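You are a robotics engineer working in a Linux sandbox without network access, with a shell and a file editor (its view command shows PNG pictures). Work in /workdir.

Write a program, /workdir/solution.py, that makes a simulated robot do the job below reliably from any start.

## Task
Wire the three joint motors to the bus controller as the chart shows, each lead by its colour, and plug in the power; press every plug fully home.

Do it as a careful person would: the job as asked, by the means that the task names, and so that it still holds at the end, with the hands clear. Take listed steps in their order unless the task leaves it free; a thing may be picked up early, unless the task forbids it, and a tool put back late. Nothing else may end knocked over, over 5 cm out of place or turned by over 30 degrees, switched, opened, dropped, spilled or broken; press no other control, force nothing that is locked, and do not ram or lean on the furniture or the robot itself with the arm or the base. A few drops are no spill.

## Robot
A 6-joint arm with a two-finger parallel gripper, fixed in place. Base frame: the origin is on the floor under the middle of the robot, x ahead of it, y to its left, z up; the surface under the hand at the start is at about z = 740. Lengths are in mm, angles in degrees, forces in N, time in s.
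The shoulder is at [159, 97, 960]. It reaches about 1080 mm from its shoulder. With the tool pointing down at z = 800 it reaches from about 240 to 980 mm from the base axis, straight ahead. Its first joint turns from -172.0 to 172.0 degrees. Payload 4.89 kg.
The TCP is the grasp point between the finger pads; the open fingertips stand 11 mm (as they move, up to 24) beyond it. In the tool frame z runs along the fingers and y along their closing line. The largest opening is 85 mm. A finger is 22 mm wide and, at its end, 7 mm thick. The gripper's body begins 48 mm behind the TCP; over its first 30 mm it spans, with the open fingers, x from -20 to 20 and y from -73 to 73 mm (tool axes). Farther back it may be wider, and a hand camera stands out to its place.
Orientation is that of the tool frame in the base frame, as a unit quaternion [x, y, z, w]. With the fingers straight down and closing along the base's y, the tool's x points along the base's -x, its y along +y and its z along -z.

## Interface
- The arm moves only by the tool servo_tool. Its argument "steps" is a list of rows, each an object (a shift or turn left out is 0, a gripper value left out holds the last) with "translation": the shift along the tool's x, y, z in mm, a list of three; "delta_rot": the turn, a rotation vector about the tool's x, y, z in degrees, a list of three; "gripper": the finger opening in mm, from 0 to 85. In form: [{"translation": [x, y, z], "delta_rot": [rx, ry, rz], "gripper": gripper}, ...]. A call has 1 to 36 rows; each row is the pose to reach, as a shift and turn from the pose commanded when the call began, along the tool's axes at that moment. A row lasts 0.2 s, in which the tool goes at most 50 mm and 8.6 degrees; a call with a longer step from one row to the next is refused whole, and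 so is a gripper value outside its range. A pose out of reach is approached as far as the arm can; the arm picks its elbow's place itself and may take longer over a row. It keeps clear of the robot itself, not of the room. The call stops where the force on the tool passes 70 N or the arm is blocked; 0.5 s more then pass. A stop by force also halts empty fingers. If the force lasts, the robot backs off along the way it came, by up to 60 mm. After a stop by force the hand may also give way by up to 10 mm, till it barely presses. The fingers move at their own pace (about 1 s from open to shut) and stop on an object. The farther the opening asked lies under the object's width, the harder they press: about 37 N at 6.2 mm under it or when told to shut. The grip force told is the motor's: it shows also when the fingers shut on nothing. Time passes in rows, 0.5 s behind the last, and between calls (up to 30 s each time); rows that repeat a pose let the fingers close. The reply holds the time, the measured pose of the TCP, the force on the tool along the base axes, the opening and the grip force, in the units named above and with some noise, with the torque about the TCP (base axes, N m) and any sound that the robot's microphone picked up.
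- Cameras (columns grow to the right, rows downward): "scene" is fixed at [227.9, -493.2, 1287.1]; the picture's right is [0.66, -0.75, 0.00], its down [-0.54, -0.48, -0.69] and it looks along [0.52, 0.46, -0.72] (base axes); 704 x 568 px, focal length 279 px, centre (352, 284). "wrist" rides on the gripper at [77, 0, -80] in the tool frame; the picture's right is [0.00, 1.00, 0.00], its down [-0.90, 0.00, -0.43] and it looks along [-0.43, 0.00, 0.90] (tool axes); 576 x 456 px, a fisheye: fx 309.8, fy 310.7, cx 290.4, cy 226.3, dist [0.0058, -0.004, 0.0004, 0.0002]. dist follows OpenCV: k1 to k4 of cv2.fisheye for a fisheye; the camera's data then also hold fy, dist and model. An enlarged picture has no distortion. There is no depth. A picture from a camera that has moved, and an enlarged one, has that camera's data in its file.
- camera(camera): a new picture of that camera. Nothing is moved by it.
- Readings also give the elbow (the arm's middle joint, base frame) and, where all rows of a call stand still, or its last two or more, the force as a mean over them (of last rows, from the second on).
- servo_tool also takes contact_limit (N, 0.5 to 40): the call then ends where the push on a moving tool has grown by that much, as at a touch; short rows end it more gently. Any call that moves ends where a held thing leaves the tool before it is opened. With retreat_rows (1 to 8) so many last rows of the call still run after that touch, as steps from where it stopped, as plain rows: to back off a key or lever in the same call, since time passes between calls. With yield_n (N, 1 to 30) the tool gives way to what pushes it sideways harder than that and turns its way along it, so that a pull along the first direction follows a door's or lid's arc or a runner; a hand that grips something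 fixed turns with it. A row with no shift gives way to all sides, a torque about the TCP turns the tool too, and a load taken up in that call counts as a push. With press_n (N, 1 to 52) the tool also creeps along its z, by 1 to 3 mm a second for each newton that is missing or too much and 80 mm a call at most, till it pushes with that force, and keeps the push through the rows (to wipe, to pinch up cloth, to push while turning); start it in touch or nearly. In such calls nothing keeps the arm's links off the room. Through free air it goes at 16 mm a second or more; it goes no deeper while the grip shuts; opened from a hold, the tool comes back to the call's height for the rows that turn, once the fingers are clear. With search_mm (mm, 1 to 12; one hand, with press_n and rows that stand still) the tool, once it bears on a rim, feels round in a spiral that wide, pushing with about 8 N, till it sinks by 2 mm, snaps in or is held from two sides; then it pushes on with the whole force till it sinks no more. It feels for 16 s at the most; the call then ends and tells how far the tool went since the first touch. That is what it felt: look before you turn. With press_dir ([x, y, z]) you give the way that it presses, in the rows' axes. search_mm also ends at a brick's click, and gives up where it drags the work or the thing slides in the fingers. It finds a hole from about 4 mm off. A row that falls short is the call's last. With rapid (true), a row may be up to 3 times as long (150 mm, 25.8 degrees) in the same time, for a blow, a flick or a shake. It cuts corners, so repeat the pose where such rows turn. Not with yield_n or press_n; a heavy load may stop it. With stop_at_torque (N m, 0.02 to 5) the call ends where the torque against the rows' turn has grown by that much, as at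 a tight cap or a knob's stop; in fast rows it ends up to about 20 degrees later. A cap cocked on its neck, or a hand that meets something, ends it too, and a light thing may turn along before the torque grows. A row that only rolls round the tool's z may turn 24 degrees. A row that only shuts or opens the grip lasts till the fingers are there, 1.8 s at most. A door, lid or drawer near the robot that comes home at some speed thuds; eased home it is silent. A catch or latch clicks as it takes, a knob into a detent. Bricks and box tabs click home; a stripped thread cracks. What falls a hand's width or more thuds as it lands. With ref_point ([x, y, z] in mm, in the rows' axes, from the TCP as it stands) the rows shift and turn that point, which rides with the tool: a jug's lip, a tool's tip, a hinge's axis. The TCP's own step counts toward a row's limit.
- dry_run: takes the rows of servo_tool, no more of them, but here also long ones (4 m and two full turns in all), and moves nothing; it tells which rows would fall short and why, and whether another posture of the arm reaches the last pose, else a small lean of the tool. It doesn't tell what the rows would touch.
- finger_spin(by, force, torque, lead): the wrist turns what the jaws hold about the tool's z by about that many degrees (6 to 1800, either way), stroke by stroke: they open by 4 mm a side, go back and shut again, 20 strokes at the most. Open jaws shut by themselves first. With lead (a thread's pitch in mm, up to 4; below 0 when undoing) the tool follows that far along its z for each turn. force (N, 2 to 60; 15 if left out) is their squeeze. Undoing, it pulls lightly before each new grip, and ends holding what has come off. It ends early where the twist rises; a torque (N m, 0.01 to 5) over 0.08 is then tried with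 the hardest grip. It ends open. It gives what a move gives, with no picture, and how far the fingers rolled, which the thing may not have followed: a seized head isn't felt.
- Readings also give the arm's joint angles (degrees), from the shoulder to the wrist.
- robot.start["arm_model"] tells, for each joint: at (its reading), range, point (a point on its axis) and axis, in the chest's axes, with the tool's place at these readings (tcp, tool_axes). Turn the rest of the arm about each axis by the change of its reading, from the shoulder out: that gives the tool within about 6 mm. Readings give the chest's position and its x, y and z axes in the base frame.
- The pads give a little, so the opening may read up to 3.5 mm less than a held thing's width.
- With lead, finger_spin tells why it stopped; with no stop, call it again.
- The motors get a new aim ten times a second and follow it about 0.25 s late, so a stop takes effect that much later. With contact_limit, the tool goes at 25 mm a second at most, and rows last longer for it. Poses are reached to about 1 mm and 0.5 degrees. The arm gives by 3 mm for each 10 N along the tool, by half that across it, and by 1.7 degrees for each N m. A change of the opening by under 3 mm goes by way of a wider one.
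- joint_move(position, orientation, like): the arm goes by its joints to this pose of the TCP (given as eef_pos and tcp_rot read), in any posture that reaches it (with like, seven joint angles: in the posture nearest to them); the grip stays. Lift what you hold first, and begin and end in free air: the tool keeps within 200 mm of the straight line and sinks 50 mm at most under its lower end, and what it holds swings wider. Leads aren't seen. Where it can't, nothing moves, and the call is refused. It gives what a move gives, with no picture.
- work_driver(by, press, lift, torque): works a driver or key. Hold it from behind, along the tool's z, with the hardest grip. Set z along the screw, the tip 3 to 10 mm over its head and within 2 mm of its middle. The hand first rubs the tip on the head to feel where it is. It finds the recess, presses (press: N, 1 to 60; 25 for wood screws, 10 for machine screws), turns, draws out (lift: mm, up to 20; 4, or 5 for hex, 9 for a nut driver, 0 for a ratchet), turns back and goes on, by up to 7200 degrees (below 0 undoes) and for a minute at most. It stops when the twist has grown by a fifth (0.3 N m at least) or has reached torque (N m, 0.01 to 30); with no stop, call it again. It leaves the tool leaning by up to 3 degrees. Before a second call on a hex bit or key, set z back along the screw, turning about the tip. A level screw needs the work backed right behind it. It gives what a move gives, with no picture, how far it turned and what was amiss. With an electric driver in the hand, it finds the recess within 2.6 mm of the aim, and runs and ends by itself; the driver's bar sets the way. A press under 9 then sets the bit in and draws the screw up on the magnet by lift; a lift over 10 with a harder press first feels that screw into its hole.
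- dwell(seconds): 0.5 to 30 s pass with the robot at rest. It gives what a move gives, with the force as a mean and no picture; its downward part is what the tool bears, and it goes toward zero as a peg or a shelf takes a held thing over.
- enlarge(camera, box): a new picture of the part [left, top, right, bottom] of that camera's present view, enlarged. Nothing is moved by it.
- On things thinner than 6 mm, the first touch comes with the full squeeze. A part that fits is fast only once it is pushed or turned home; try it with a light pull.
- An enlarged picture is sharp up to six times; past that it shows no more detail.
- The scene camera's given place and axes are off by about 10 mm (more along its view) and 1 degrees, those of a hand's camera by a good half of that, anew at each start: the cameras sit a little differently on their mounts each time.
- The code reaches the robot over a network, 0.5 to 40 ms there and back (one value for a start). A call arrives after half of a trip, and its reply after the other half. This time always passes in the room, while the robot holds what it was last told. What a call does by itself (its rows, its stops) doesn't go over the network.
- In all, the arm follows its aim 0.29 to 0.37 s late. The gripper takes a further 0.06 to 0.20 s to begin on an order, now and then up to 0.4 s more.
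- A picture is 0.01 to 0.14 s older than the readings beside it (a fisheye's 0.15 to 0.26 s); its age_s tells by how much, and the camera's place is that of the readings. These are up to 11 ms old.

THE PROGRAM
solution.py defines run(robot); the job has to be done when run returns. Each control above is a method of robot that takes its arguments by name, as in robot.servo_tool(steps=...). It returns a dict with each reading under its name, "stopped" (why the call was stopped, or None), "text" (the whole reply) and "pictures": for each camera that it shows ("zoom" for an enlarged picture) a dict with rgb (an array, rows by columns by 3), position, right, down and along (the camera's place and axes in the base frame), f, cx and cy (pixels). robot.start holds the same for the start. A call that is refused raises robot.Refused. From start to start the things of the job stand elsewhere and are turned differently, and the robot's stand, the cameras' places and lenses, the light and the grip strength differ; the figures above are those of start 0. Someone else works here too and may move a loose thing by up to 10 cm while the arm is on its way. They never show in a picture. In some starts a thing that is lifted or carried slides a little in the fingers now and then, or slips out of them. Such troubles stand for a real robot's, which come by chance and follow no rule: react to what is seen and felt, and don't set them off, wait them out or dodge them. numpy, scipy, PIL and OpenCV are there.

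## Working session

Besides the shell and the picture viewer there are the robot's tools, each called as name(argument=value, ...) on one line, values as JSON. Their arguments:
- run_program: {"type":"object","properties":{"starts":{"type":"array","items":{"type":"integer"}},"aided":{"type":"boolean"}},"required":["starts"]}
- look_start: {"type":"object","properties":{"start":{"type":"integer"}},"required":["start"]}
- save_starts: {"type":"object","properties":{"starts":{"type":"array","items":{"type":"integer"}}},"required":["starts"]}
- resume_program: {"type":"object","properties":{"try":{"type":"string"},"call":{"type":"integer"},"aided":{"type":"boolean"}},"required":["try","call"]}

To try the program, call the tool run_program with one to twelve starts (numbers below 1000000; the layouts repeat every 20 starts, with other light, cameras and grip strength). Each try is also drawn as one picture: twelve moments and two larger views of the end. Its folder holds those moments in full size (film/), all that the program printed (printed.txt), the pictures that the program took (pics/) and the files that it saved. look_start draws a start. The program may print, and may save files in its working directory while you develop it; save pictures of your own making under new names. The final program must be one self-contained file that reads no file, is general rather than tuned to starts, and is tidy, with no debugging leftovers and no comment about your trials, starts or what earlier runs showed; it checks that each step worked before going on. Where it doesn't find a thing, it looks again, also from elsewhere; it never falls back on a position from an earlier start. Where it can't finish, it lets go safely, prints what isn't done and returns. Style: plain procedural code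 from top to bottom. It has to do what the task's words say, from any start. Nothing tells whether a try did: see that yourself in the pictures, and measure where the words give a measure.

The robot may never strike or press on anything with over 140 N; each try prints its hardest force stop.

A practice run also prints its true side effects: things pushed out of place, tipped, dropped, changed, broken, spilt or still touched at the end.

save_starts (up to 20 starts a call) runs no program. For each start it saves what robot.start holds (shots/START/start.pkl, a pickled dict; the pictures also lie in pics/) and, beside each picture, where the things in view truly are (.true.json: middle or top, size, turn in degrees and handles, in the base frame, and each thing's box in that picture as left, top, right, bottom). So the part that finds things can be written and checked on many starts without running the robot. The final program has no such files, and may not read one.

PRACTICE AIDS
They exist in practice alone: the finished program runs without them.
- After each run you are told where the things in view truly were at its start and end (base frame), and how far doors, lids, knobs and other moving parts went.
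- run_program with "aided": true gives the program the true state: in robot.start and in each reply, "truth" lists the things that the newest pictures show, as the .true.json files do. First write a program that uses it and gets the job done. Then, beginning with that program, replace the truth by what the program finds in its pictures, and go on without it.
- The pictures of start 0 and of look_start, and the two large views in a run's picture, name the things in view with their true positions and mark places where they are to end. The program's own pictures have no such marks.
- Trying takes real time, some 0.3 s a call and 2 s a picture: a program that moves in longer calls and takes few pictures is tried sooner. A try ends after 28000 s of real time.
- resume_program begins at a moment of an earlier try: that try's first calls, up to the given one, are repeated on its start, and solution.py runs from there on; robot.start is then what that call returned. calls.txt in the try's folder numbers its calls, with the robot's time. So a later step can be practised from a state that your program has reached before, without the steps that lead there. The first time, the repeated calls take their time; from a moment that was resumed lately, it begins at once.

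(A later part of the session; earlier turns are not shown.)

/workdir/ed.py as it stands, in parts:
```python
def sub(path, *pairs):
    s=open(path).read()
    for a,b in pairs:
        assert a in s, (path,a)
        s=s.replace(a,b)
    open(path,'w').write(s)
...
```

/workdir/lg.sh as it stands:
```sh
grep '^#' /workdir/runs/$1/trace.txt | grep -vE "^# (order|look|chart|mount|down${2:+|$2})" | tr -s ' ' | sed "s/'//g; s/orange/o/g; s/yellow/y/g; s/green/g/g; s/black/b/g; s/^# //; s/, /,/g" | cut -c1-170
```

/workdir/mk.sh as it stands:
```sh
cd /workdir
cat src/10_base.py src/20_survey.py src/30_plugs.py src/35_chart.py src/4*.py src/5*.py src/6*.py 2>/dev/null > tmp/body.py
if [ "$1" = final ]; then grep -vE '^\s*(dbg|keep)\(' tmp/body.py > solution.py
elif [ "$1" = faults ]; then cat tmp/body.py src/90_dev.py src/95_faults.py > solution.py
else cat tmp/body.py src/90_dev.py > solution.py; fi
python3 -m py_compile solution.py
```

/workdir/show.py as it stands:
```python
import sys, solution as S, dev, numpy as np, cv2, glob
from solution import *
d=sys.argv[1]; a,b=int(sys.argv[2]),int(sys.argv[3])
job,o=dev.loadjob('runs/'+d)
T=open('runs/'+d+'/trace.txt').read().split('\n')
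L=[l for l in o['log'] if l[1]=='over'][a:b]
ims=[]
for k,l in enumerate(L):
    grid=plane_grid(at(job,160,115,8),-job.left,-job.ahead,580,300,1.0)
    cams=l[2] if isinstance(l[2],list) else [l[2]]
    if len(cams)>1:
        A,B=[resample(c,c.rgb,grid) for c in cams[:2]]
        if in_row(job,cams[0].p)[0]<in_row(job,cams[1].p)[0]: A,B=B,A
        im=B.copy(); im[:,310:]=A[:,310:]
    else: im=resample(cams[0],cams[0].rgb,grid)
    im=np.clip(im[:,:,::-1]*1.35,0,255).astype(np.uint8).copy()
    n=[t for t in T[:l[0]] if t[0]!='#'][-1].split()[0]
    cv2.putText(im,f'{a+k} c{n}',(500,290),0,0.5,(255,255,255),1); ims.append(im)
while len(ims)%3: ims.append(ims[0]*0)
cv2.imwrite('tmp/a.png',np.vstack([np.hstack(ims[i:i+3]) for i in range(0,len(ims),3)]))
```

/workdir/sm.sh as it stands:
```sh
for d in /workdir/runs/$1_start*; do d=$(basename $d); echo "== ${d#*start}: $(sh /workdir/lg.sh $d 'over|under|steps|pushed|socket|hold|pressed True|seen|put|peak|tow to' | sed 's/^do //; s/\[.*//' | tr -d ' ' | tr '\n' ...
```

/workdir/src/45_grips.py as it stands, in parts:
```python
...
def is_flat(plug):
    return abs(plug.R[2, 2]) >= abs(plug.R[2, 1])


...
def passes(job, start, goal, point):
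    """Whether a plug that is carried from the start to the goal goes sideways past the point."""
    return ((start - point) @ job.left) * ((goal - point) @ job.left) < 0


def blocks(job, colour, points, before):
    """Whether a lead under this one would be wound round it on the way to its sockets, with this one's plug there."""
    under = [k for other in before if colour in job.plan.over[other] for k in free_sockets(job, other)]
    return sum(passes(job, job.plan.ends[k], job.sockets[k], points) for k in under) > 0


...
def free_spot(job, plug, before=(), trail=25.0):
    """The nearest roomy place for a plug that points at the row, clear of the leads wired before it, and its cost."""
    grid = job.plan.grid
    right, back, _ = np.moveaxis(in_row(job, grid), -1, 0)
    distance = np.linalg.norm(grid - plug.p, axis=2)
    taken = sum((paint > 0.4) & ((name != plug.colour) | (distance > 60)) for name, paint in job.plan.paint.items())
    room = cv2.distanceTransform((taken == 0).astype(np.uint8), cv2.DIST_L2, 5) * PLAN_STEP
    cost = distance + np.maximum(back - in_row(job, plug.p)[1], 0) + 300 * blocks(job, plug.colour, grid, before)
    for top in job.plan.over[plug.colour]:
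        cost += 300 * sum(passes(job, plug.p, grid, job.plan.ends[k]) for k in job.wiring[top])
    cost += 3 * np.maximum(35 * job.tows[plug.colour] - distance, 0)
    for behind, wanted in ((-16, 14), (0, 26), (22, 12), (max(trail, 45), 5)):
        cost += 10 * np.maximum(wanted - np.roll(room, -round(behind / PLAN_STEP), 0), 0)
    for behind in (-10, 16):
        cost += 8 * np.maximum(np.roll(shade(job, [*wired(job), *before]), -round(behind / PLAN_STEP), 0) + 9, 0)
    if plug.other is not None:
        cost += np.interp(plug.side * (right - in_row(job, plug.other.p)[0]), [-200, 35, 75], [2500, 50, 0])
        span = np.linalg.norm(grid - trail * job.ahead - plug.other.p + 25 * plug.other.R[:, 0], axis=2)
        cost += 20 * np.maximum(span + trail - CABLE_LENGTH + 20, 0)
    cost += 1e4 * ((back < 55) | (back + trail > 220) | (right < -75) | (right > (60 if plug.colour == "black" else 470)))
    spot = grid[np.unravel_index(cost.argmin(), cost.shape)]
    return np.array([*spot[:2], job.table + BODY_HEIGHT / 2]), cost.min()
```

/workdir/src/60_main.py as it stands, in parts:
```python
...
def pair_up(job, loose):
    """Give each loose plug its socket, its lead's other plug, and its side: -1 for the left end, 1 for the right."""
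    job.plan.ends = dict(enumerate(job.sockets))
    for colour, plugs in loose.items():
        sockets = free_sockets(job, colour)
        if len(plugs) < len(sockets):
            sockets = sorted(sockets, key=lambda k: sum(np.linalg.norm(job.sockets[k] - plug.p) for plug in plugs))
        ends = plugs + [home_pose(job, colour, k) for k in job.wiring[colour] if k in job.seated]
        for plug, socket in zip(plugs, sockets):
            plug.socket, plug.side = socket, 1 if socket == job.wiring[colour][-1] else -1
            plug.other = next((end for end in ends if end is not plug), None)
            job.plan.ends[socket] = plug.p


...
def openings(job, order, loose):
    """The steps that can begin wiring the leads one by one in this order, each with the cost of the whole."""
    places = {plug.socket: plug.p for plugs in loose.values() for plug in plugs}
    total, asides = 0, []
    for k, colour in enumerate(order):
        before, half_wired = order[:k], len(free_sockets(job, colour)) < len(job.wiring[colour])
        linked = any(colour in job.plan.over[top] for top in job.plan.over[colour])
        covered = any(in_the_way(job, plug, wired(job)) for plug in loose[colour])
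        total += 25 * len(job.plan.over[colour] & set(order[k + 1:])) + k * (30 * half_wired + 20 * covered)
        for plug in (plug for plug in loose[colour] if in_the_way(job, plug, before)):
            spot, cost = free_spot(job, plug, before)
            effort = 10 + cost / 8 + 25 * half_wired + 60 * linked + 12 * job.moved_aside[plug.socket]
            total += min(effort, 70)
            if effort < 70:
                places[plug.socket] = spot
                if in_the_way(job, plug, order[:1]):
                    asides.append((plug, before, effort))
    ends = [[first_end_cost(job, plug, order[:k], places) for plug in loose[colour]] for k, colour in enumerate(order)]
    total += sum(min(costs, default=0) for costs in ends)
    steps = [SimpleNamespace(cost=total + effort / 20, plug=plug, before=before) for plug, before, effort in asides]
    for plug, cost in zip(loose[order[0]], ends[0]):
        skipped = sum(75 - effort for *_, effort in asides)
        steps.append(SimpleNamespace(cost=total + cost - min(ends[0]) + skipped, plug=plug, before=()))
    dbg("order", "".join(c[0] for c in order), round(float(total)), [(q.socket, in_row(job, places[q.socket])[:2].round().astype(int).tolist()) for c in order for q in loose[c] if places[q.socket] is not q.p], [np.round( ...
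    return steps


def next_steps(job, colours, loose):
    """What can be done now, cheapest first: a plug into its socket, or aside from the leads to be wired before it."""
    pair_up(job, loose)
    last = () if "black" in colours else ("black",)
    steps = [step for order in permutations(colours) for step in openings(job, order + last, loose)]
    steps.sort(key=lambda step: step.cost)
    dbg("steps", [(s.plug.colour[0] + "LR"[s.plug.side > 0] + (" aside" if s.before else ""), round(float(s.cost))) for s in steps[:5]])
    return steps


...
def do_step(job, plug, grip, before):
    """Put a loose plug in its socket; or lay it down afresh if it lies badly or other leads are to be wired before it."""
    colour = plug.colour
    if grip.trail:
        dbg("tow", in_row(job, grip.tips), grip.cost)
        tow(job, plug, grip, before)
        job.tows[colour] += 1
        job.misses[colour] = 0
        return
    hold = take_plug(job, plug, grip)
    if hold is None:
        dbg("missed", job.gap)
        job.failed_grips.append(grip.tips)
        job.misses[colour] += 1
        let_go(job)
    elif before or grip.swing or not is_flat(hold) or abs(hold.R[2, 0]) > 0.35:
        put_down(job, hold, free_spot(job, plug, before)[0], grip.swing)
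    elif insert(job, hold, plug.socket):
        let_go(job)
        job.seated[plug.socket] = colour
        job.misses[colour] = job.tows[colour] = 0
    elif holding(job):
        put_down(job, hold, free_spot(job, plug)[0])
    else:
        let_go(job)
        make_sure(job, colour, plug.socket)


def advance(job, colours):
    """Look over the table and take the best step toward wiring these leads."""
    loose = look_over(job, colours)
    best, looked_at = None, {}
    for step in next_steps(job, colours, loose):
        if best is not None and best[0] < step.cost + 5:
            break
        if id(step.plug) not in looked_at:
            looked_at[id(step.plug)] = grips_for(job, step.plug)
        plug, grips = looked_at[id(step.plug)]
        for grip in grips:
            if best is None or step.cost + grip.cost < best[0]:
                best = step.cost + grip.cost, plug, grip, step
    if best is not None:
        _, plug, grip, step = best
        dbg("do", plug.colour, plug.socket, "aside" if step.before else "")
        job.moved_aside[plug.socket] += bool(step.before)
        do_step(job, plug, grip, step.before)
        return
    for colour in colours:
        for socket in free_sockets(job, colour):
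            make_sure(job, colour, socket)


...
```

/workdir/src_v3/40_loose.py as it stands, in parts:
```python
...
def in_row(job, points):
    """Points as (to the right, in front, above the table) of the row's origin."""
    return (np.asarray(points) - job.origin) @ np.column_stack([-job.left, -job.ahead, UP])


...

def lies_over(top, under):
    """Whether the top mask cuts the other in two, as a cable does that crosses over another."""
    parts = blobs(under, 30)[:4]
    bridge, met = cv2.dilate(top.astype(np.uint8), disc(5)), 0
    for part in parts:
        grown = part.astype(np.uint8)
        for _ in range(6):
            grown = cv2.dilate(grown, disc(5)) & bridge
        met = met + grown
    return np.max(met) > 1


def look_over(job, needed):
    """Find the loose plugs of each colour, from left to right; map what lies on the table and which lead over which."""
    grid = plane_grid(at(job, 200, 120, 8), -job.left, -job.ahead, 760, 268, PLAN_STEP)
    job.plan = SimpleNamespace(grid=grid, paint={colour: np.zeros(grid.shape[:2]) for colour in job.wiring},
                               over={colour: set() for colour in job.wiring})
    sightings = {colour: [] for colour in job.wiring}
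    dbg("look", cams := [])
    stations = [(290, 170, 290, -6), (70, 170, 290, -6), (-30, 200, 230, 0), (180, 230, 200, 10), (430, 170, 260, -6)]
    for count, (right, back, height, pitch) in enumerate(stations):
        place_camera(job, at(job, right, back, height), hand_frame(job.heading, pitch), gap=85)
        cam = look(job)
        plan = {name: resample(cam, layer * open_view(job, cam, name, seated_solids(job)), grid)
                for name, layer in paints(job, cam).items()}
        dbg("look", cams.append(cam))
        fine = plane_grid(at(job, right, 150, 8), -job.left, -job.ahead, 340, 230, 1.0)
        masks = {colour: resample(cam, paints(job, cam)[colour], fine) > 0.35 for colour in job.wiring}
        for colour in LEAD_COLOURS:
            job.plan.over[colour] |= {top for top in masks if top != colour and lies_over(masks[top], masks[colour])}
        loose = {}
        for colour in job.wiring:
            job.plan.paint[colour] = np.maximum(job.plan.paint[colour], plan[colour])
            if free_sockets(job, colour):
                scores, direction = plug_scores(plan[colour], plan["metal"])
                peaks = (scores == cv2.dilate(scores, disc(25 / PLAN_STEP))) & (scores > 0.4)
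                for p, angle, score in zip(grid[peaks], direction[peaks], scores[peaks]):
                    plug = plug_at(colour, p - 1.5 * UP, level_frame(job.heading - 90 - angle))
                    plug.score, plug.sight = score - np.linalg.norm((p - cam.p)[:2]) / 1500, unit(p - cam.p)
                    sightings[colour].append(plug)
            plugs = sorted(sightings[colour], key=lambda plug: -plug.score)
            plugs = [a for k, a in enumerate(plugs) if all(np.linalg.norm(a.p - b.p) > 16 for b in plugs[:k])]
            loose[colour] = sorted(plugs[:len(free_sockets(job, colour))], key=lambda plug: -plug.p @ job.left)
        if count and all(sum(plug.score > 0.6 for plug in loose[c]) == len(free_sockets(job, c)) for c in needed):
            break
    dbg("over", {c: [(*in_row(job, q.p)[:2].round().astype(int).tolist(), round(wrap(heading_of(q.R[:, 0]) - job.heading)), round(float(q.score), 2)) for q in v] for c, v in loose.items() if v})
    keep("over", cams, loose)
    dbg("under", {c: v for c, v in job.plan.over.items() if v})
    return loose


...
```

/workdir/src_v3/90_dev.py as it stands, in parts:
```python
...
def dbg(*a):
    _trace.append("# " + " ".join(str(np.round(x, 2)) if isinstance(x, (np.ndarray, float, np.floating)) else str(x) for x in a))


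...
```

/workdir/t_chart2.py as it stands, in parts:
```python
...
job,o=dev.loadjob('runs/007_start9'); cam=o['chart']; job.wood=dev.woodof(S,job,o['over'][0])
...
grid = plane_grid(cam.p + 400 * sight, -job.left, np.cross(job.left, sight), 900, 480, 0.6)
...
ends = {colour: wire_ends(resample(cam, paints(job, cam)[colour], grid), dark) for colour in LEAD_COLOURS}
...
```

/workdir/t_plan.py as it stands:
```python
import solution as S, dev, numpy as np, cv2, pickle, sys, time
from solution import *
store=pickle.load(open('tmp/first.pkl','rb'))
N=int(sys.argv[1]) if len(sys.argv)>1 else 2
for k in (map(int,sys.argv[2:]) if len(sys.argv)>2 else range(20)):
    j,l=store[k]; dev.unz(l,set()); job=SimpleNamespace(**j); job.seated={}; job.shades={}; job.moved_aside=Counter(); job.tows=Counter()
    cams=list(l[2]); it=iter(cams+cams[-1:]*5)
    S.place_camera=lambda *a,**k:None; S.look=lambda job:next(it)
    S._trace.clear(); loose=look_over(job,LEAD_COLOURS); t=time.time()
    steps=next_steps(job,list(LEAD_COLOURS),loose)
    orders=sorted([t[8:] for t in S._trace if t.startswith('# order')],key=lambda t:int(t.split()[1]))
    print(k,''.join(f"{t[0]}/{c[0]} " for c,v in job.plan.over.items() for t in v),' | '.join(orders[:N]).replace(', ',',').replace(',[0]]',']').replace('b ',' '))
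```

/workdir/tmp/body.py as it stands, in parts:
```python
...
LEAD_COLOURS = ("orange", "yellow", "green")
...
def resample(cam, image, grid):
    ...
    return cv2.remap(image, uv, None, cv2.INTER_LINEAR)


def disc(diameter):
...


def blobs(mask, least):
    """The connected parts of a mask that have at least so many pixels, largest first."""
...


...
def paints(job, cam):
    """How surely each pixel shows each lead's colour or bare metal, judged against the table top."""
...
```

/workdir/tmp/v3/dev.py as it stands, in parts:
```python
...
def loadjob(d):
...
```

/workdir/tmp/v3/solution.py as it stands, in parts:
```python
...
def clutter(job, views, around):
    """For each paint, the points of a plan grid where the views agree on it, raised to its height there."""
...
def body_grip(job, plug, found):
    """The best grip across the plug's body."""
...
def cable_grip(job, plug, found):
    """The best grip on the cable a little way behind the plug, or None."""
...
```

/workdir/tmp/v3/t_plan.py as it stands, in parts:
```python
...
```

```bash
cd /workdir; cat ed.py; cat > tmp/e.py <<'E'
from ed import *
sub('src/40_loose.py','''def lies_over(top, under):
    """Whether the top mask cuts the other in two, as a cable does that crosses over another."""
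    parts = blobs(under, 30)[:4]
    bridge, met = cv2.dilate(top.astype(np.uint8), disc(5)), 0
    for part in parts:''','''def crossings(top, under):
    """Where the top mask cuts the other in two, as a cable does that crosses over another."""
    bridge, met = cv2.dilate(top.astype(np.uint8), disc(5)), np.zeros(top.shape)
    for part in blobs(under, 30)[:4]:''')
sub('src/40_loose.py','''        met = met + grown
    return np.max(met) > 1''','''        met += grown
    return met > 1''')
sub('src/40_loose.py','over={colour: set() for colour in job.wiring})','over={colour: {} for colour in job.wiring})')
sub('src/40_loose.py','''        masks = {colour: resample(cam, paints(job, cam)[colour], fine) > 0.35 for colour in job.wiring}
        for colour in LEAD_COLOURS:
            job.plan.over[colour] |= {top for top in masks if top != colour and lies_over(masks[top], masks[colour])}
''','''        masks = {colour: resample(cam, paints(job, cam)[colour], fine) > 0.35 for colour in LEAD_COLOURS}
        for top, under in permutations(LEAD_COLOURS, 2):
            for point in fine[crossings(masks[top], masks[under])][:1]:
                job.plan.over[under].setdefault(top, point)
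''')
sub('src/40_loose.py','''dbg("under", {c: v for c, v in job.plan.over.items() if v})''','''dbg("under", {c: {t: in_row(job, p)[:2].round().astype(int).tolist() for t, p in v.items()} for c, v in job.plan.over.items() if v})''')
sub('src/45_grips.py','''+ 300 * blocks(job, plug.colour, grid, before)
''','''+ 500 * blocks(job, plug.colour, grid, before)
    if plug.across is not None:
        cost += 900 * ~passes(job, plug.p, grid, plug.across)
''')
sub('src/60_main.py','''            job.plan.ends[socket] = plug.p
''','''            job.plan.ends[socket], plug.across = plug.p, None


def unhooking(job, loose):
    """Where two loose leads are hooked into each other, the upper one nearest the plugs goes back across the other."""
    for top, under in permutations(LEAD_COLOURS, 2):
        first, second = job.plan.over[under].get(top), job.plan.over[top].get(under)
        if first is None or second is None or (first - second) @ job.ahead < 20 or len(loose[top] + loose[under]) < 4:
            continue
        plug, passed = (min(loose[colour], key=lambda end: np.linalg.norm(end.p - first)) for colour in (top, under))
        if job.moved_aside[plug.socket] < 2:
            plug.across = passed.p
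            return [SimpleNamespace(cost=-50, plug=plug, before=())]
    return []
''')
sub('src/60_main.py','''        linked = any(colour in job.plan.over[top] for top in job.plan.over[colour])
''','')
sub('src/60_main.py','len(job.plan.over[colour] & set(order[k + 1:]))','len(job.plan.over[colour].keys() & order[k + 1:])')
sub('src/60_main.py',' + 60 * linked','')
sub('src/60_main.py','''    steps.sort(key=lambda step: step.cost)
''','''    steps = sorted(steps + unhooking(job, loose), key=lambda step: step.cost)
''')
sub('src/60_main.py','''    elif before or grip.swing or not is_flat(hold)''','''    elif before or plug.across is not None or grip.swing or not is_flat(hold)''')
sub('src/60_main.py','''        dbg("do", plug.colour, plug.socket, "aside" if step.before else "")
        job.moved_aside[plug.socket] += bool(step.before)''','''        dbg("do", plug.colour, plug.socket, "aside" if step.before else "across" if plug.across is not None else "")
        job.moved_aside[plug.socket] += bool(step.before) or plug.across is not None''')
E
PYTHONPATH=. python3 tmp/e.py; sh mk.sh
cat >> t_plan.py <<'E'
    if steps[0].plug.across is not None: print('   across',steps[0].plug.colour,steps[0].plug.socket,in_row(job,free_spot(job,steps[0].plug)[0]),[t for t in S._trace if t.startswith('# under')])
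E
python3 t_plan.py 3
```

```text
def sub(path, *pairs):
    s=open(path).read()
    for a,b in pairs:
        assert a in s, (path,a)
        s=s.replace(a,b)
    open(path,'w').write(s)
def cut(path, a, b, new):
    s=open(path).read(); i=s.index(a); j=s.index(b,i+1) if b else len(s)
    open(path,'w').write(s[:i]+new+s[j:])
0 b/y y/g  ygo 29 [] [[3,2],[1,1],[57,2]] | yog 45 [(3,[154,56])] [[3,2],[59,2],[1,1]] | oyg 63 [(2,[124,70]),(3,[154,56])] [[21,2],[2,9],[1,1]]Traceback (most recent call last):
  File "/workdir/tmp/e.py", line 2, in <module>
    sub('src/40_loose.py','''def lies_over(top, under):
    ~~~^^^^^^^^^^^^^^^^^^^^^^^^^^^^^^^^^^^^^^^^^^^^^^^^
        """Whether the top mask cuts the other in two, as a cable does that crosses over another."""
        ^^^^^^^^^^^^^^^^^^^^^^^^^^^^^^^^^^^^^^^^^^^^^^^^^^^^^^^^^^^^^^^^^^^^^^^^^^^^^^^^^^^^^^^^^^^^
    ...<4 lines>...
        bridge, met = cv2.dilate(top.astype(np.uint8), disc(5)), np.zeros(top.shape)
        ^^^^^^^^^^^^^^^^^^^^^^^^^^^^^^^^^^^^^^^^^^^^^^^^^^^^^^^^^^^^^^^^^^^^^^^^^^^^
        for part in blobs(under, 30)[:4]:''')
        ^^^^^^^^^^^^^^^^^^^^^^^^^^^^^^^^^^^^^
  File "/workdir/ed.py", line 3, in sub
    for a,b in pairs:
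        ^^^
ValueError: too many values to unpack (expected 2)
Traceback (most recent call last):
  File "/workdir/t_plan.py", line 13, in <module>
    if steps[0].plug.across is not None: print('   across',steps[0].plug.colour,steps[0].plug.socket,in_row(job,free_spot(job,steps[0].plug)[0]),[t for t in S._trace if t.startswith('# under')])
       ^^^^^^^^^^^^^^^^^^^^
AttributeError: 'types.SimpleNamespace' object has no attribute 'across'
```

```bash
cd /workdir; cat > ed.py <<'E'
def sub(path, *pairs):
    if isinstance(pairs[0], str): pairs=[pairs]
    s=open(path).read()
    for a,b in pairs:
        assert a in s, (path,a)
        s=s.replace(a,b)
    open(path,'w').write(s)
def cut(path, a, b, new):
    s=open(path).read(); i=s.index(a); j=s.index(b,i+1) if b else len(s)
    open(path,'w').write(s[:i]+new+s[j:])
E
PYTHONPATH=. python3 tmp/e.py; sh mk.sh; python3 t_plan.py 2
```

```text
0 y/g  ygo 4 [] [[3,2],[1,1],[57,2]] | yog 20 [(3,[154,56])] [[3,2],[59,2],[1,1]]
1 y/o  yog 38 [(4,[84,126])] [[1,3],[82,3],[2,173]] | ygo 38 [(4,[84,126])] [[1,3],[2,109],[82,3]]
2  yog 5 [] [[1,2],[81,2],[2,188]] | ygo 5 [] [[1,2],[2,120],[81,2]]
3  yog 6 [] [[1,2],[155,3],[2,41]] | ygo 6 [] [[1,2],[2,41],[160,3]]
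4 y/g  ygo 43 [(3,[200,66]),(4,[174,58])] [[1,2],[1,17],[1,4]] | yog 47 [(4,[140,56]),(3,[254,106])] [[2,3],[1,4],[2,133]]
5 y/o  gyo 26 [(4,[58,64])] [[1,1],[101,4],[144,2]] | ygo 53 [(3,[172,88]),(6,[276,56]),(4,[58,64])] [[101,4],[1,1],[144,2]]
6  yog 16 [(4,[72,96])] [[1,1],[55,2],[2,173]] | ygo 16 [(4,[72,96])] [[1,1],[2,109],[55,2]]
7  yog 5 [] [[1,1],[150,2],[2,140]] | ygo 5 [] [[1,1],[2,119],[150,2]]
8  oyg 17 [(2,[138,66])] [[13,1],[1,1],[2,140]] | yog 19 [(4,[72,92])] [[1,1],[53,2],[2,140]]
9 o/y  ygo 72 [(4,[18,56])] [[120,5],[1,1],[153,2]] | gyo 83 [(5,[116,106]),(4,[18,56])] [[1,1],[108,5],[153,2]]
10 y/o  ygo 41 [(3,[182,84]),(4,[56,58])] [[119,3],[1,1],[152,2]] | gyo 41 [(5,[136,134]),(4,[56,58])] [[1,1],[168,3],[152,2]]
11  yog 21 [(0,[-22,56])] [[2,1],[174,3],[2,176]] | ygo 21 [(0,[-22,56])] [[2,1],[2,176],[174,3]]
12  oyg 17 [(2,[138,66])] [[14,1],[1,1],[2,182]] | yog 20 [(4,[70,88])] [[1,1],[49,2],[2,182]]
13  oyg 4 [] [[1,4],[1,1],[2,109]] | yog 24 [(4,[76,106])] [[1,1],[64,4],[2,109]]
14  yog 8 [] [[102,2],[147,4],[2,191]] | ygo 8 [] [[102,2],[2,134],[150,4]]
15  oyg 19 [(2,[138,66])] [[9,3],[3,1],[2,184]] | yog 19 [(4,[74,100])] [[3,1],[59,3],[2,184]]
16 y/o o/y  yog 44 [(4,[70,88])] [[1,1],[49,2],[2,175]] | ygo 44 [(4,[70,88])] [[1,1],[2,112],[49,2]]
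   across yellow 2 [58.  56.   6.5] ["# under {'orange': {'yellow': [120, 137]}, 'yellow': {'orange': [128, 207]}}"]
17  oyg 18 [(2,[160,148])] [[1,2],[2,52],[2,180]] | yog 19 [(4,[84,124])] [[2,2],[86,2],[2,180]]
18  oyg 20 [(2,[142,64])] [[4,2],[1,1],[2,191]] | yog 20 [(4,[80,116])] [[1,1],[75,2],[2,191]]
19  oyg 4 [] [[6,1],[1,1],[2,180]] | yog 23 [(4,[64,78])] [[1,1],[143,2],[2,180]]
```

```bash
cd /workdir; cat > tmp/e.py <<'E'
from ed import *
sub('src/40_loose.py','''    job.plan = SimpleNamespace(grid=grid, paint={colour: np.zeros(grid.shape[:2]) for colour in job.wiring},
                               over={colour: {} for colour in job.wiring})
''','''    job.plan = SimpleNamespace(grid=grid, paint={}, over={colour: {} for colour in job.wiring})
''')
sub('src/40_loose.py','''        dbg("look", cams.append(cam))
''','''        job.plan.paint = {name: np.maximum(layer, job.plan.paint.get(name, 0)) for name, layer in plan.items()}
        dbg("look", cams.append(cam))
''')
sub('src/40_loose.py','''            job.plan.paint[colour] = np.maximum(job.plan.paint[colour], plan[colour])
''','')
sub('src/45_grips.py','''    taken = sum((paint > 0.4) & ((name != plug.colour) | (distance > 60)) for name, paint in job.plan.paint.items())
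''','''    own = {plug.colour: 60, "metal": 32}
    taken = sum((paint > 0.4) & (distance > own.get(name, -1)) for name, paint in job.plan.paint.items())
''')
E
PYTHONPATH=. python3 tmp/e.py; sh mk.sh
cat > t_taken.py <<'E'
import solution as S, dev, numpy as np, cv2, pickle, sys, time
from solution import *
store=pickle.load(open('tmp/first.pkl','rb')); ims=[]
for k in range(20):
    j,l=store[k]; dev.unz(l,set()); job=SimpleNamespace(**j); job.seated={}
    cams=list(l[2]); it=iter(cams+cams[-1:]*5)
    S.place_camera=lambda *a,**k:None; S.look=lambda job:next(it)
    look_over(job,LEAD_COLOURS)
    im=np.zeros((*job.plan.grid.shape[:2],3),np.uint8)
    for n,c in dict(orange=(0,120,255),yellow=(0,255,255),green=(0,200,0),black=(255,80,80),metal=(255,255,255)).items(): im[job.plan.paint[n]>0.4]=c
    im[0]=128; im[:,0]=128; ims.append(im)
cv2.imwrite('tmp/a.png',np.vstack([np.hstack(ims[i:i+4]) for i in range(0,20,4)]))
E
python3 t_taken.py; python3 t_plan.py 1
```

```text
0 y/g  ygo 4 [] [[3,2],[1,1],[57,2]]
1 y/o  yog 38 [(4,[84,126])] [[1,3],[82,3],[2,173]]
2  yog 5 [] [[1,2],[81,2],[2,188]]
3  yog 6 [] [[1,2],[155,3],[2,41]]
4 y/g  ygo 43 [(3,[200,66]),(4,[174,58])] [[1,2],[1,17],[1,4]]
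5 y/o  gyo 26 [(4,[58,64])] [[1,1],[101,4],[144,2]]
6  yog 16 [(4,[72,96])] [[1,1],[55,2],[2,173]]
7  yog 5 [] [[1,1],[150,2],[2,140]]
8  oyg 17 [(2,[138,66])] [[13,1],[1,1],[2,140]]
9 o/y  ygo 72 [(4,[18,56])] [[120,5],[1,1],[153,2]]
10 y/o  ygo 41 [(3,[182,84]),(4,[56,58])] [[119,3],[1,1],[152,2]]
11  yog 21 [(0,[-22,56])] [[2,1],[174,3],[2,176]]
12  oyg 17 [(2,[138,66])] [[14,1],[1,1],[2,182]]
13  oyg 4 [] [[1,4],[1,1],[2,109]]
14  yog 8 [] [[102,2],[147,4],[2,191]]
15  oyg 19 [(2,[138,66])] [[9,3],[3,1],[2,184]]
16 y/o o/y  yog 44 [(4,[70,88])] [[1,1],[49,2],[2,175]]
   across yellow 2 [46.  92.   6.5] ["# under {'orange': {'yellow': [120, 137]}, 'yellow': {'orange': [128, 207]}}"]
17  oyg 18 [(2,[160,148])] [[1,2],[2,52],[2,180]]
18  oyg 20 [(2,[142,64])] [[4,2],[1,1],[2,191]]
19  oyg 4 [] [[6,1],[1,1],[2,180]]
```

View /workdir/tmp/a.png

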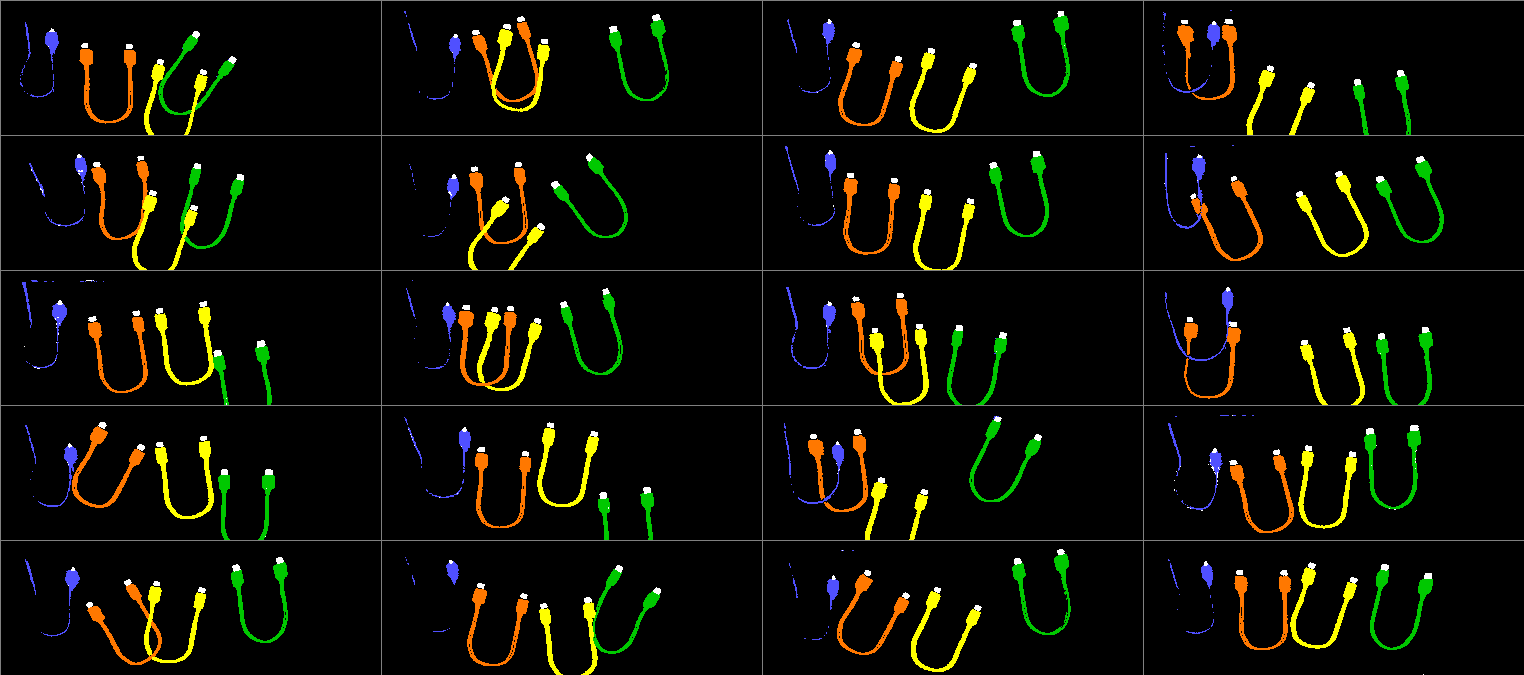

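```bash
cd /workdir; cat > t_cost.py <<'E'
import solution as S, dev, numpy as np, cv2, pickle, sys, glob, importlib.util
from solution import *
sp=importlib.util.spec_from_file_location('v3','tmp/v3/solution.py'); V=importlib.util.module_from_spec(sp); sp.loader.exec_module(V)
for d in sys.argv[1:]:
    job,o=dev.loadjob('runs/'+d); job.seated={}; job.failed_grips=[]; out=[]
    for l in o['log']:
        if l[1] in('inspect','socket') and l[4] is not None:
            views,guess,plug=l[2:5]
            found=clutter(job,views,guess.p-15*guess.R[:,0] if l[1]=='inspect' else guess.p)
            a,b=V.body_grip(job,plug,found).cost,S.body_grip(job,plug,found).cost
            c,e=V.cable_grip(job,plug,found),S.cable_grip(job,plug,found)
            f=lambda g:'-' if g is None else round(g.cost)
            out.append(f"{plug.colour[0]}{l[1][0]} {a:.0f}>{b:.0f}"+(f" c{f(c)}>{f(e)}" if l[1]=='inspect' else ''))
    print(d,' | '.join(out))
E
ls runs | grep -E '^(019|020)' | tr '\n' ' '; echo; for d in 019_start169 019_start167 020_start189 018_start176; do [ -f runs/$d/out.pkl ] && python3 t_cost.py $d & done; wait
```

```text
019_start162 019_start166 019_start167 019_start168 019_start172 019_start173 019_start174 019_start175 019_start177 019_start179 020_start181 020_start184 020_start185 020_start189 020_start190 020_start196 020_start201 020_start209 020_start210 020_start216 
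019_start167 yi 0>0 c1>1 | yi 0>0 c0>0 | oi 0>0 c1>1 | oi 0>0 c0>0 | gi 0>0 c0>0 | gi 0>0 c0>0 | os 0>0 | ys 1>1 | gs 1>1 | os 1>1 | ys 1>1 | gs 0>0 | bi 0>0 c0>0 | bs 0>0 | os 0>0 | ys 0>0 | gs 1>1 | os 1>1 | ys 0>0 | gs 0>0
020_start189 oi 1>1 c16>17 | yi 0>0 c2>2 | oi 10>10 c1>2 | yi 0>0 c1>1 | gi 0>0 c0>0 | gi 0>0 c2>2 | oi 1>1 c0>0 | oi 0>0 c0>0 | os 0>0 | ys 1>1 | gs 1>1 | os 1>1 | ys 1>1 | gs 0>0 | bi 0>0 c0>0 | bs 0>0 | os 0>0 | ys 1>1 | gs 1>1 | os 1>1 | ys 1>1 | gs 0>0
018_start176 yi 0>0 c3>3 | oi 0>0 c6>10 | yi 0>0 c0>0 | yi 0>0 c0>0 | gi 0>0 c0>0 | gi 0>0 c0>0 | oi 0>0 c0>0 | oi 1>6 c2>2 | oi 17>17 c2>2 | oi 1>1 c0>0 | os 0>0 | ys 0>0 | gs 0>0 | gs 1>1 | os 1>1 | ys 1>1 | gs 0>0 | bi 0>0 c0>0 | bs 0>0 | os 0>0 | ys 1>1 | gs 1>1 | os 1>1 | ys 1>1 | gs 0>0
```

run_program(starts=[236,256,276,221,241,229,249,210,225,224], aided=true)

```text
start 236: the program ran to its end; ended at 627 s after 397 calls; force stops 0; side effects: none; picture: runs/026_start236/film.png
truly, at the start (base frame, mm): orange lead middle [469.0, -413.0, 744.0]; orange plug middle [565.0, -393.0, 746.0], turned -105.0 degrees; orange plug middle [543.0, -478.0, 746.0], turned -105.0 degrees; yellow lead middle [423.0, -461.0, 743.0]; yellow plug middle [508.0, -506.0, 747.0], turned -147.0 degrees; yellow plug middle [436.0, -561.0, 746.0], turned -146.0 degrees; green lead middle [318.0, -630.0, 743.0]; green plug middle [415.0, -645.0, 746.0], turned -125.0 degrees; green plug middle [364.0, -717.0, 746.0], turned -125.0 degrees; power lead middle [648.0, -338.0, 749.0]; black plug middle [648.0, -409.0, 746.0], turned -143.0 degrees
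truly, at the end (base frame, mm): orange lead middle [524.0, -494.0, 771.0]; orange plug middle [641.0, -487.0, 782.0], turned -135.0 degrees; orange plug middle [517.0, -611.0, 782.0], turned -135.0 degrees; yellow lead middle [481.0, -530.0, 767.0]; yellow plug middle [587.0, -540.0, 782.0], turned -135.0 degrees; yellow plug middle [491.0, -637.0, 782.0], turned -135.0 degrees; green lead middle [447.0, -567.0, 773.0]; green plug middle [562.0, -566.0, 782.0], turned -135.0 degrees; green plug middle [446.0, -682.0, 782.0], turned -135.0 degrees; power lead middle [643.0, -374.0, 760.0]; black plug middle [670.0, -456.0, 782.0], turned -135.0 degrees; wiring chart middle [783.0, -779.0, 873.0], turned -144.0 degrees
Done: every plug is home.

start 256: the program ran to its end; ended at 626 s after 399 calls; force stops 0; side effects: none; picture: runs/026_start256/film.png
truly, at the start (base frame, mm): orange lead middle [469.0, -413.0, 744.0]; orange plug middle [565.0, -393.0, 746.0], turned -105.0 degrees; orange plug middle [543.0, -478.0, 746.0], turned -105.0 degrees; yellow lead middle [422.0, -461.0, 743.0]; yellow plug middle [508.0, -506.0, 747.0], turned -147.0 degrees; yellow plug middle [436.0, -561.0, 746.0], turned -146.0 degrees; green lead middle [317.0, -630.0, 743.0]; green plug middle [414.0, -645.0, 746.0], turned -125.0 degrees; green plug middle [364.0, -717.0, 746.0], turned -125.0 degrees; power lead middle [648.0, -338.0, 749.0]; black plug middle [648.0, -410.0, 746.0], turned -143.0 degrees
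truly, at the end (base frame, mm): orange lead middle [524.0, -494.0, 771.0]; orange plug middle [641.0, -487.0, 782.0], turned -135.0 degrees; orange plug middle [516.0, -611.0, 782.0], turned -135.0 degrees; yellow lead middle [481.0, -530.0, 767.0]; yellow plug middle [587.0, -541.0, 782.0], turned -135.0 degrees; yellow plug middle [491.0, -637.0, 782.0], turned -135.0 degrees; green lead middle [447.0, -567.0, 773.0]; green plug middle [562.0, -566.0, 782.0], turned -135.0 degrees; green plug middle [446.0, -682.0, 782.0], turned -135.0 degrees; power lead middle [643.0, -374.0, 760.0]; black plug middle [669.0, -456.0, 782.0], turned -135.0 degrees; wiring chart middle [782.0, -779.0, 873.0], turned -144.0 degrees
Done: every plug is home.

start 276: the program ran to its end; ended at 618 s after 401 calls; force stops 0; side effects: none; picture: runs/026_start276/film.png
truly, at the start (base frame, mm): orange lead middle [469.0, -413.0, 744.0]; orange plug middle [565.0, -393.0, 746.0], turned -105.0 degrees; orange plug middle [543.0, -478.0, 746.0], turned -105.0 degrees; yellow lead middle [422.0, -461.0, 743.0]; yellow plug middle [508.0, -506.0, 747.0], turned -147.0 degrees; yellow plug middle [436.0, -561.0, 746.0], turned -146.0 degrees; green lead middle [317.0, -630.0, 743.0]; green plug middle [414.0, -645.0, 746.0], turned -125.0 degrees; green plug middle [364.0, -717.0, 746.0], turned -125.0 degrees; power lead middle [648.0, -338.0, 749.0]; black plug middle [648.0, -410.0, 746.0], turned -143.0 degrees
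truly, at the end (base frame, mm): orange lead middle [524.0, -494.0, 772.0]; orange plug middle [641.0, -487.0, 782.0], turned -135.0 degrees; orange plug middle [516.0, -611.0, 782.0], turned -135.0 degrees; yellow lead middle [480.0, -530.0, 768.0]; yellow plug middle [587.0, -540.0, 782.0], turned -135.0 degrees; yellow plug middle [491.0, -637.0, 782.0], turned -135.0 degrees; green lead middle [447.0, -567.0, 774.0]; green plug middle [562.0, -566.0, 782.0], turned -135.0 degrees; green plug middle [446.0, -682.0, 782.0], turned -135.0 degrees; power lead middle [643.0, -374.0, 760.0]; black plug middle [669.0, -456.0, 782.0], turned -135.0 degrees; wiring chart middle [782.0, -779.0, 873.0], turned -144.0 degrees
Done: every plug is home.

start 221: the program ran to its end; ended at 646 s after 416 calls; force stops 0; side effects: none; picture: runs/026_start221/film.png
truly, at the start (base frame, mm): orange lead middle [399.0, -334.0, 743.0]; orange plug middle [499.0, -336.0, 746.0], turned -118.0 degrees; orange plug middle [454.0, -417.0, 746.0], turned -118.0 degrees; yellow lead middle [386.0, -323.0, 744.0]; yellow plug middle [470.0, -381.0, 746.0], turned -149.0 degrees; yellow plug middle [395.0, -413.0, 746.0], turned -142.0 degrees; green lead middle [213.0, -527.0, 743.0]; green plug middle [311.0, -533.0, 746.0], turned -120.0 degrees; green plug middle [267.0, -610.0, 746.0], turned -120.0 degrees; power lead middle [538.0, -229.0, 749.0]; black plug middle [529.0, -297.0, 746.0], turned -137.0 degrees
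truly, at the end (base frame, mm): orange lead middle [417.0, -388.0, 774.0]; orange plug middle [535.0, -381.0, 782.0], turned -135.0 degrees; orange plug middle [410.0, -505.0, 782.0], turned -135.0 degrees; yellow lead middle [374.0, -423.0, 770.0]; yellow plug middle [481.0, -435.0, 782.0], turned -135.0 degrees; yellow plug middle [385.0, -531.0, 782.0], turned -135.0 degrees; green lead middle [341.0, -462.0, 770.0]; green plug middle [456.0, -460.0, 782.0], turned -135.0 degrees; green plug middle [340.0, -576.0, 782.0], turned -135.0 degrees; power lead middle [538.0, -265.0, 761.0]; black plug middle [563.0, -350.0, 782.0], turned -135.0 degrees; wiring chart middle [577.0, -707.0, 873.0], turned -154.0 degrees
Done: every plug is home.

start 241: the program ran to its end; ended at 684 s after 419 calls; force stops 0; side effects: none; picture: runs/026_start241/film.png
truly, at the start (base frame, mm): orange lead middle [399.0, -334.0, 743.0]; orange plug middle [499.0, -335.0, 746.0], turned -118.0 degrees; orange plug middle [454.0, -417.0, 746.0], turned -118.0 degrees; yellow lead middle [386.0, -323.0, 744.0]; yellow plug middle [470.0, -380.0, 746.0], turned -148.0 degrees; yellow plug middle [395.0, -413.0, 746.0], turned -142.0 degrees; green lead middle [214.0, -527.0, 743.0]; green plug middle [312.0, -533.0, 746.0], turned -120.0 degrees; green plug middle [267.0, -609.0, 746.0], turned -120.0 degrees; power lead middle [538.0, -229.0, 749.0]; black plug middle [529.0, -297.0, 746.0], turned -137.0 degrees
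truly, at the end (base frame, mm): orange lead middle [417.0, -388.0, 774.0]; orange plug middle [535.0, -381.0, 782.0], turned -135.0 degrees; orange plug middle [411.0, -505.0, 782.0], turned -135.0 degrees; yellow lead middle [374.0, -423.0, 771.0]; yellow plug middle [481.0, -434.0, 782.0], turned -135.0 degrees; yellow plug middle [385.0, -531.0, 782.0], turned -135.0 degrees; green lead middle [341.0, -461.0, 770.0]; green plug middle [456.0, -460.0, 782.0], turned -135.0 degrees; green plug middle [340.0, -576.0, 782.0], turned -135.0 degrees; power lead middle [539.0, -265.0, 761.0]; black plug middle [564.0, -350.0, 782.0], turned -135.0 degrees; wiring chart middle [577.0, -706.0, 873.0], turned -154.0 degrees
Done: every plug is home.

start 229: the program ran to its end; ended at 644 s after 423 calls; force stops 0; side effects: none; picture: runs/026_start229/film.png
truly, at the start (base frame, mm): orange lead middle [458.0, -378.0, 744.0]; orange plug middle [545.0, -416.0, 746.0], turned -142.0 degrees; orange plug middle [481.0, -476.0, 746.0], turned -142.0 degrees; yellow lead middle [426.0, -396.0, 743.0]; yellow plug middle [505.0, -451.0, 746.0], turned -150.0 degrees; yellow plug middle [430.0, -495.0, 746.0], turned -153.0 degrees; green lead middle [310.0, -561.0, 743.0]; green plug middle [408.0, -563.0, 746.0], turned -118.0 degrees; green plug middle [367.0, -641.0, 746.0], turned -118.0 degrees; power lead middle [576.0, -333.0, 749.0]; black plug middle [576.0, -396.0, 746.0], turned -133.0 degrees
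truly, at the end (base frame, mm): orange lead middle [453.0, -494.0, 773.0]; orange plug middle [570.0, -487.0, 782.0], turned -135.0 degrees; orange plug middle [446.0, -611.0, 782.0], turned -135.0 degrees; yellow lead middle [410.0, -530.0, 770.0]; yellow plug middle [517.0, -540.0, 782.0], turned -135.0 degrees; yellow plug middle [420.0, -637.0, 782.0], turned -135.0 degrees; green lead middle [377.0, -568.0, 769.0]; green plug middle [491.0, -566.0, 781.0], turned -135.0 degrees; green plug middle [375.0, -682.0, 782.0], turned -135.0 degrees; power lead middle [574.0, -372.0, 761.0]; black plug middle [599.0, -456.0, 782.0], turned -135.0 degrees
Done: every plug is home.

start 249: the program ran to its end; ended at 586 s after 377 calls; force stops 0; side effects: none; picture: runs/026_start249/film.png
truly, at the start (base frame, mm): orange lead middle [458.0, -378.0, 744.0]; orange plug middle [545.0, -416.0, 746.0], turned -142.0 degrees; orange plug middle [481.0, -476.0, 746.0], turned -142.0 degrees; yellow lead middle [426.0, -396.0, 743.0]; yellow plug middle [505.0, -451.0, 746.0], turned -150.0 degrees; yellow plug middle [430.0, -495.0, 746.0], turned -153.0 degrees; green lead middle [310.0, -561.0, 743.0]; green plug middle [408.0, -563.0, 746.0], turned -118.0 degrees; green plug middle [367.0, -641.0, 746.0], turned -118.0 degrees; power lead middle [576.0, -333.0, 749.0]; black plug middle [576.0, -396.0, 746.0], turned -133.0 degrees
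truly, at the end (base frame, mm): orange lead middle [453.0, -494.0, 773.0]; orange plug middle [571.0, -487.0, 782.0], turned -135.0 degrees; orange plug middle [446.0, -611.0, 782.0], turned -135.0 degrees; yellow lead middle [409.0, -529.0, 770.0]; yellow plug middle [517.0, -540.0, 782.0], turned -135.0 degrees; yellow plug middle [420.0, -637.0, 782.0], turned -135.0 degrees; green lead middle [377.0, -568.0, 770.0]; green plug middle [491.0, -566.0, 782.0], turned -135.0 degrees; green plug middle [375.0, -682.0, 782.0], turned -135.0 degrees; power lead middle [574.0, -372.0, 761.0]; black plug middle [599.0, -456.0, 782.0], turned -135.0 degrees
Done: every plug is home.

start 210: the program ran to its end; ended at 650 s after 407 calls; force stops 0; side effects: none; picture: runs/026_start210/film.png
truly, at the start (base frame, mm): orange lead middle [589.0, -277.0, 743.0]; orange plug middle [684.0, -301.0, 746.0], turned -130.0 degrees; orange plug middle [627.0, -368.0, 746.0], turned -130.0 degrees; yellow lead middle [517.0, -263.0, 744.0]; yellow plug middle [613.0, -284.0, 747.0], turned -128.0 degrees; yellow plug middle [557.0, -352.0, 746.0], turned -129.0 degrees; green lead middle [416.0, -356.0, 743.0]; green plug middle [502.0, -403.0, 746.0], turned -145.0 degrees; green plug middle [431.0, -454.0, 746.0], turned -145.0 degrees; power lead middle [721.0, -190.0, 749.0]; black plug middle [720.0, -255.0, 746.0], turned -139.0 degrees
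truly, at the end (base frame, mm): orange lead middle [594.0, -352.0, 774.0]; orange plug middle [712.0, -345.0, 782.0], turned -135.0 degrees; orange plug middle [587.0, -470.0, 782.0], turned -135.0 degrees; yellow lead middle [551.0, -388.0, 771.0]; yellow plug middle [658.0, -399.0, 782.0], turned -135.0 degrees; yellow plug middle [562.0, -495.0, 782.0], turned -135.0 degrees; green lead middle [518.0, -426.0, 771.0]; green plug middle [632.0, -425.0, 782.0], turned -135.0 degrees; green plug middle [516.0, -540.0, 783.0], turned -135.0 degrees; power lead middle [714.0, -232.0, 759.0]; black plug middle [740.0, -314.0, 781.0], turned -135.0 degrees; wiring chart middle [828.0, -661.0, 873.0], turned -152.0 degrees
Done: every plug is home.

start 225: the program ran to its end; ended at 609 s after 376 calls; force stops 0; side effects: none; picture: runs/026_start225/film.png
truly, at the start (base frame, mm): orange lead middle [440.0, -272.0, 743.0]; orange plug middle [536.0, -293.0, 746.0], turned -129.0 degrees; orange plug middle [481.0, -361.0, 746.0], turned -129.0 degrees; yellow lead middle [404.0, -207.0, 744.0]; yellow plug middle [461.0, -288.0, 747.0], turned -171.0 degrees; yellow plug middle [374.0, -300.0, 746.0], turned -171.0 degrees; green lead middle [305.0, -428.0, 743.0]; green plug middle [398.0, -395.0, 746.0], turned -97.0 degrees; green plug middle [388.0, -482.0, 746.0], turned -97.0 degrees; power lead middle [577.0, -185.0, 749.0]; black plug middle [560.0, -250.0, 746.0], turned -142.0 degrees
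truly, at the end (base frame, mm): orange lead middle [453.0, -352.0, 774.0]; orange plug middle [570.0, -345.0, 782.0], turned -135.0 degrees; orange plug middle [446.0, -470.0, 782.0], turned -135.0 degrees; yellow lead middle [409.0, -388.0, 771.0]; yellow plug middle [517.0, -399.0, 782.0], turned -135.0 degrees; yellow plug middle [421.0, -495.0, 782.0], turned -135.0 degrees; green lead middle [377.0, -426.0, 770.0]; green plug middle [491.0, -424.0, 782.0], turned -135.0 degrees; green plug middle [375.0, -540.0, 782.0], turned -135.0 degrees; power lead middle [574.0, -229.0, 761.0]; black plug middle [599.0, -314.0, 782.0], turned -135.0 degrees; wiring chart middle [665.0, -676.0, 873.0], turned -143.0 degrees
Done: every plug is home.

start 224: the program ran to its end; ended at 695 s after 433 calls; force stops 0; side effects: none; picture: runs/026_start224/film.png
truly, at the start (base frame, mm): orange lead middle [447.0, -352.0, 743.0]; orange plug middle [537.0, -376.0, 746.0], turned -126.0 degrees; orange plug middle [485.0, -447.0, 746.0], turned -126.0 degrees; yellow lead middle [347.0, -349.0, 743.0]; yellow plug middle [425.0, -409.0, 746.0], turned -154.0 degrees; yellow plug middle [346.0, -447.0, 747.0], turned -155.0 degrees; green lead middle [317.0, -458.0, 743.0]; green plug middle [399.0, -511.0, 746.0], turned -149.0 degrees; green plug middle [323.0, -556.0, 746.0], turned -149.0 degrees; power lead middle [567.0, -287.0, 749.0]; black plug middle [575.0, -363.0, 746.0], turned -128.0 degrees
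truly, at the end (base frame, mm): orange lead middle [456.0, -420.0, 772.0]; orange plug middle [570.0, -416.0, 782.0], turned -135.0 degrees; orange plug middle [446.0, -541.0, 782.0], turned -135.0 degrees; yellow lead middle [410.0, -459.0, 768.0]; yellow plug middle [516.0, -470.0, 782.0], turned -135.0 degrees; yellow plug middle [420.0, -566.0, 782.0], turned -135.0 degrees; green lead middle [376.0, -496.0, 773.0]; green plug middle [491.0, -496.0, 782.0], turned -135.0 degrees; green plug middle [375.0, -611.0, 782.0], turned -135.0 degrees; power lead middle [574.0, -301.0, 760.0]; black plug middle [599.0, -385.0, 782.0], turned -135.0 degrees; wiring chart middle [703.0, -698.0, 873.0], turned -116.0 degrees
Done: every plug is home.
```

```bash
cd /workdir; rm -rf src_v4; cp -r src src_v4; sh sm.sh 026; grep -h '^# seen' runs/026_*/trace.txt | awk '{for(i=1;i<=NF;i++) if($i=="cost") printf "%s ", $(i+1)}'; echo; python3 show.py 026_start236 0 9
```

```text
== 210: g3aside o4aside y5 y2 g6 g3 o4 o1 b0 
== 221: o4aside y2across g3 g6 o4aside y5 y2 o4 o1 b0 
== 224: o4aside g3aside y2aside o1 o4 y5 y2 g3 g6 b0 
== 225: g6 g3 o4aside y5 y2 o4 o1 b0 
== 229: o4aside y5 y2 tow y2 g6 g3 pressedFalse pressedFalse o4 o1 b0 
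== 236: y2across o4aside y2 y5 o4 o1 g3 g6 b0 
== 241: o4aside y2across g3 g6 o4aside y5 y2 o4 o1 b0 
== 249: o4aside y5 y2 g6 g3 o4 o1 b0 
== 256: y2across o4aside y2 y5 o4 o1 g3 g6 b0 
== 276: y2across o4aside y2 y5 o4 o1 g3 g6 b0 
0.0 0.0 0.0 2.5 8.0 0.0 8.0 1.84 0.0 0.0 0.0 0.75 0.0 0.0 0.0 0.0 9.11 2.52 0.0 0.0 0.0 8.0 0.0 0.0 0.0 0.0 13.45 0.45 8.0 0.75 0.0 2.1 0.0 0.0 0.0 0.0 1.54 0.0 0.0 0.0 0.75 0.0 14.45 2.0 0.0 8.0 9.45 0.0 0.0 4.45 4.11 0.0 0.0 0.0 0.0 0.0 0.0 0.0 1.35 0.0 0.0 0.0 0.45 0.0 9.45 4.78 0.0 0.0 0.75 0.0 0.0 0.0 8.0 11.45 0.0 0.0 11.48 1.75 0.0 0.0 0.0 0.0 0.0 0.0 0.0 0.45 3.11 1.45 0.0 0.0 1.0 0.0 0.0 0.0 
```

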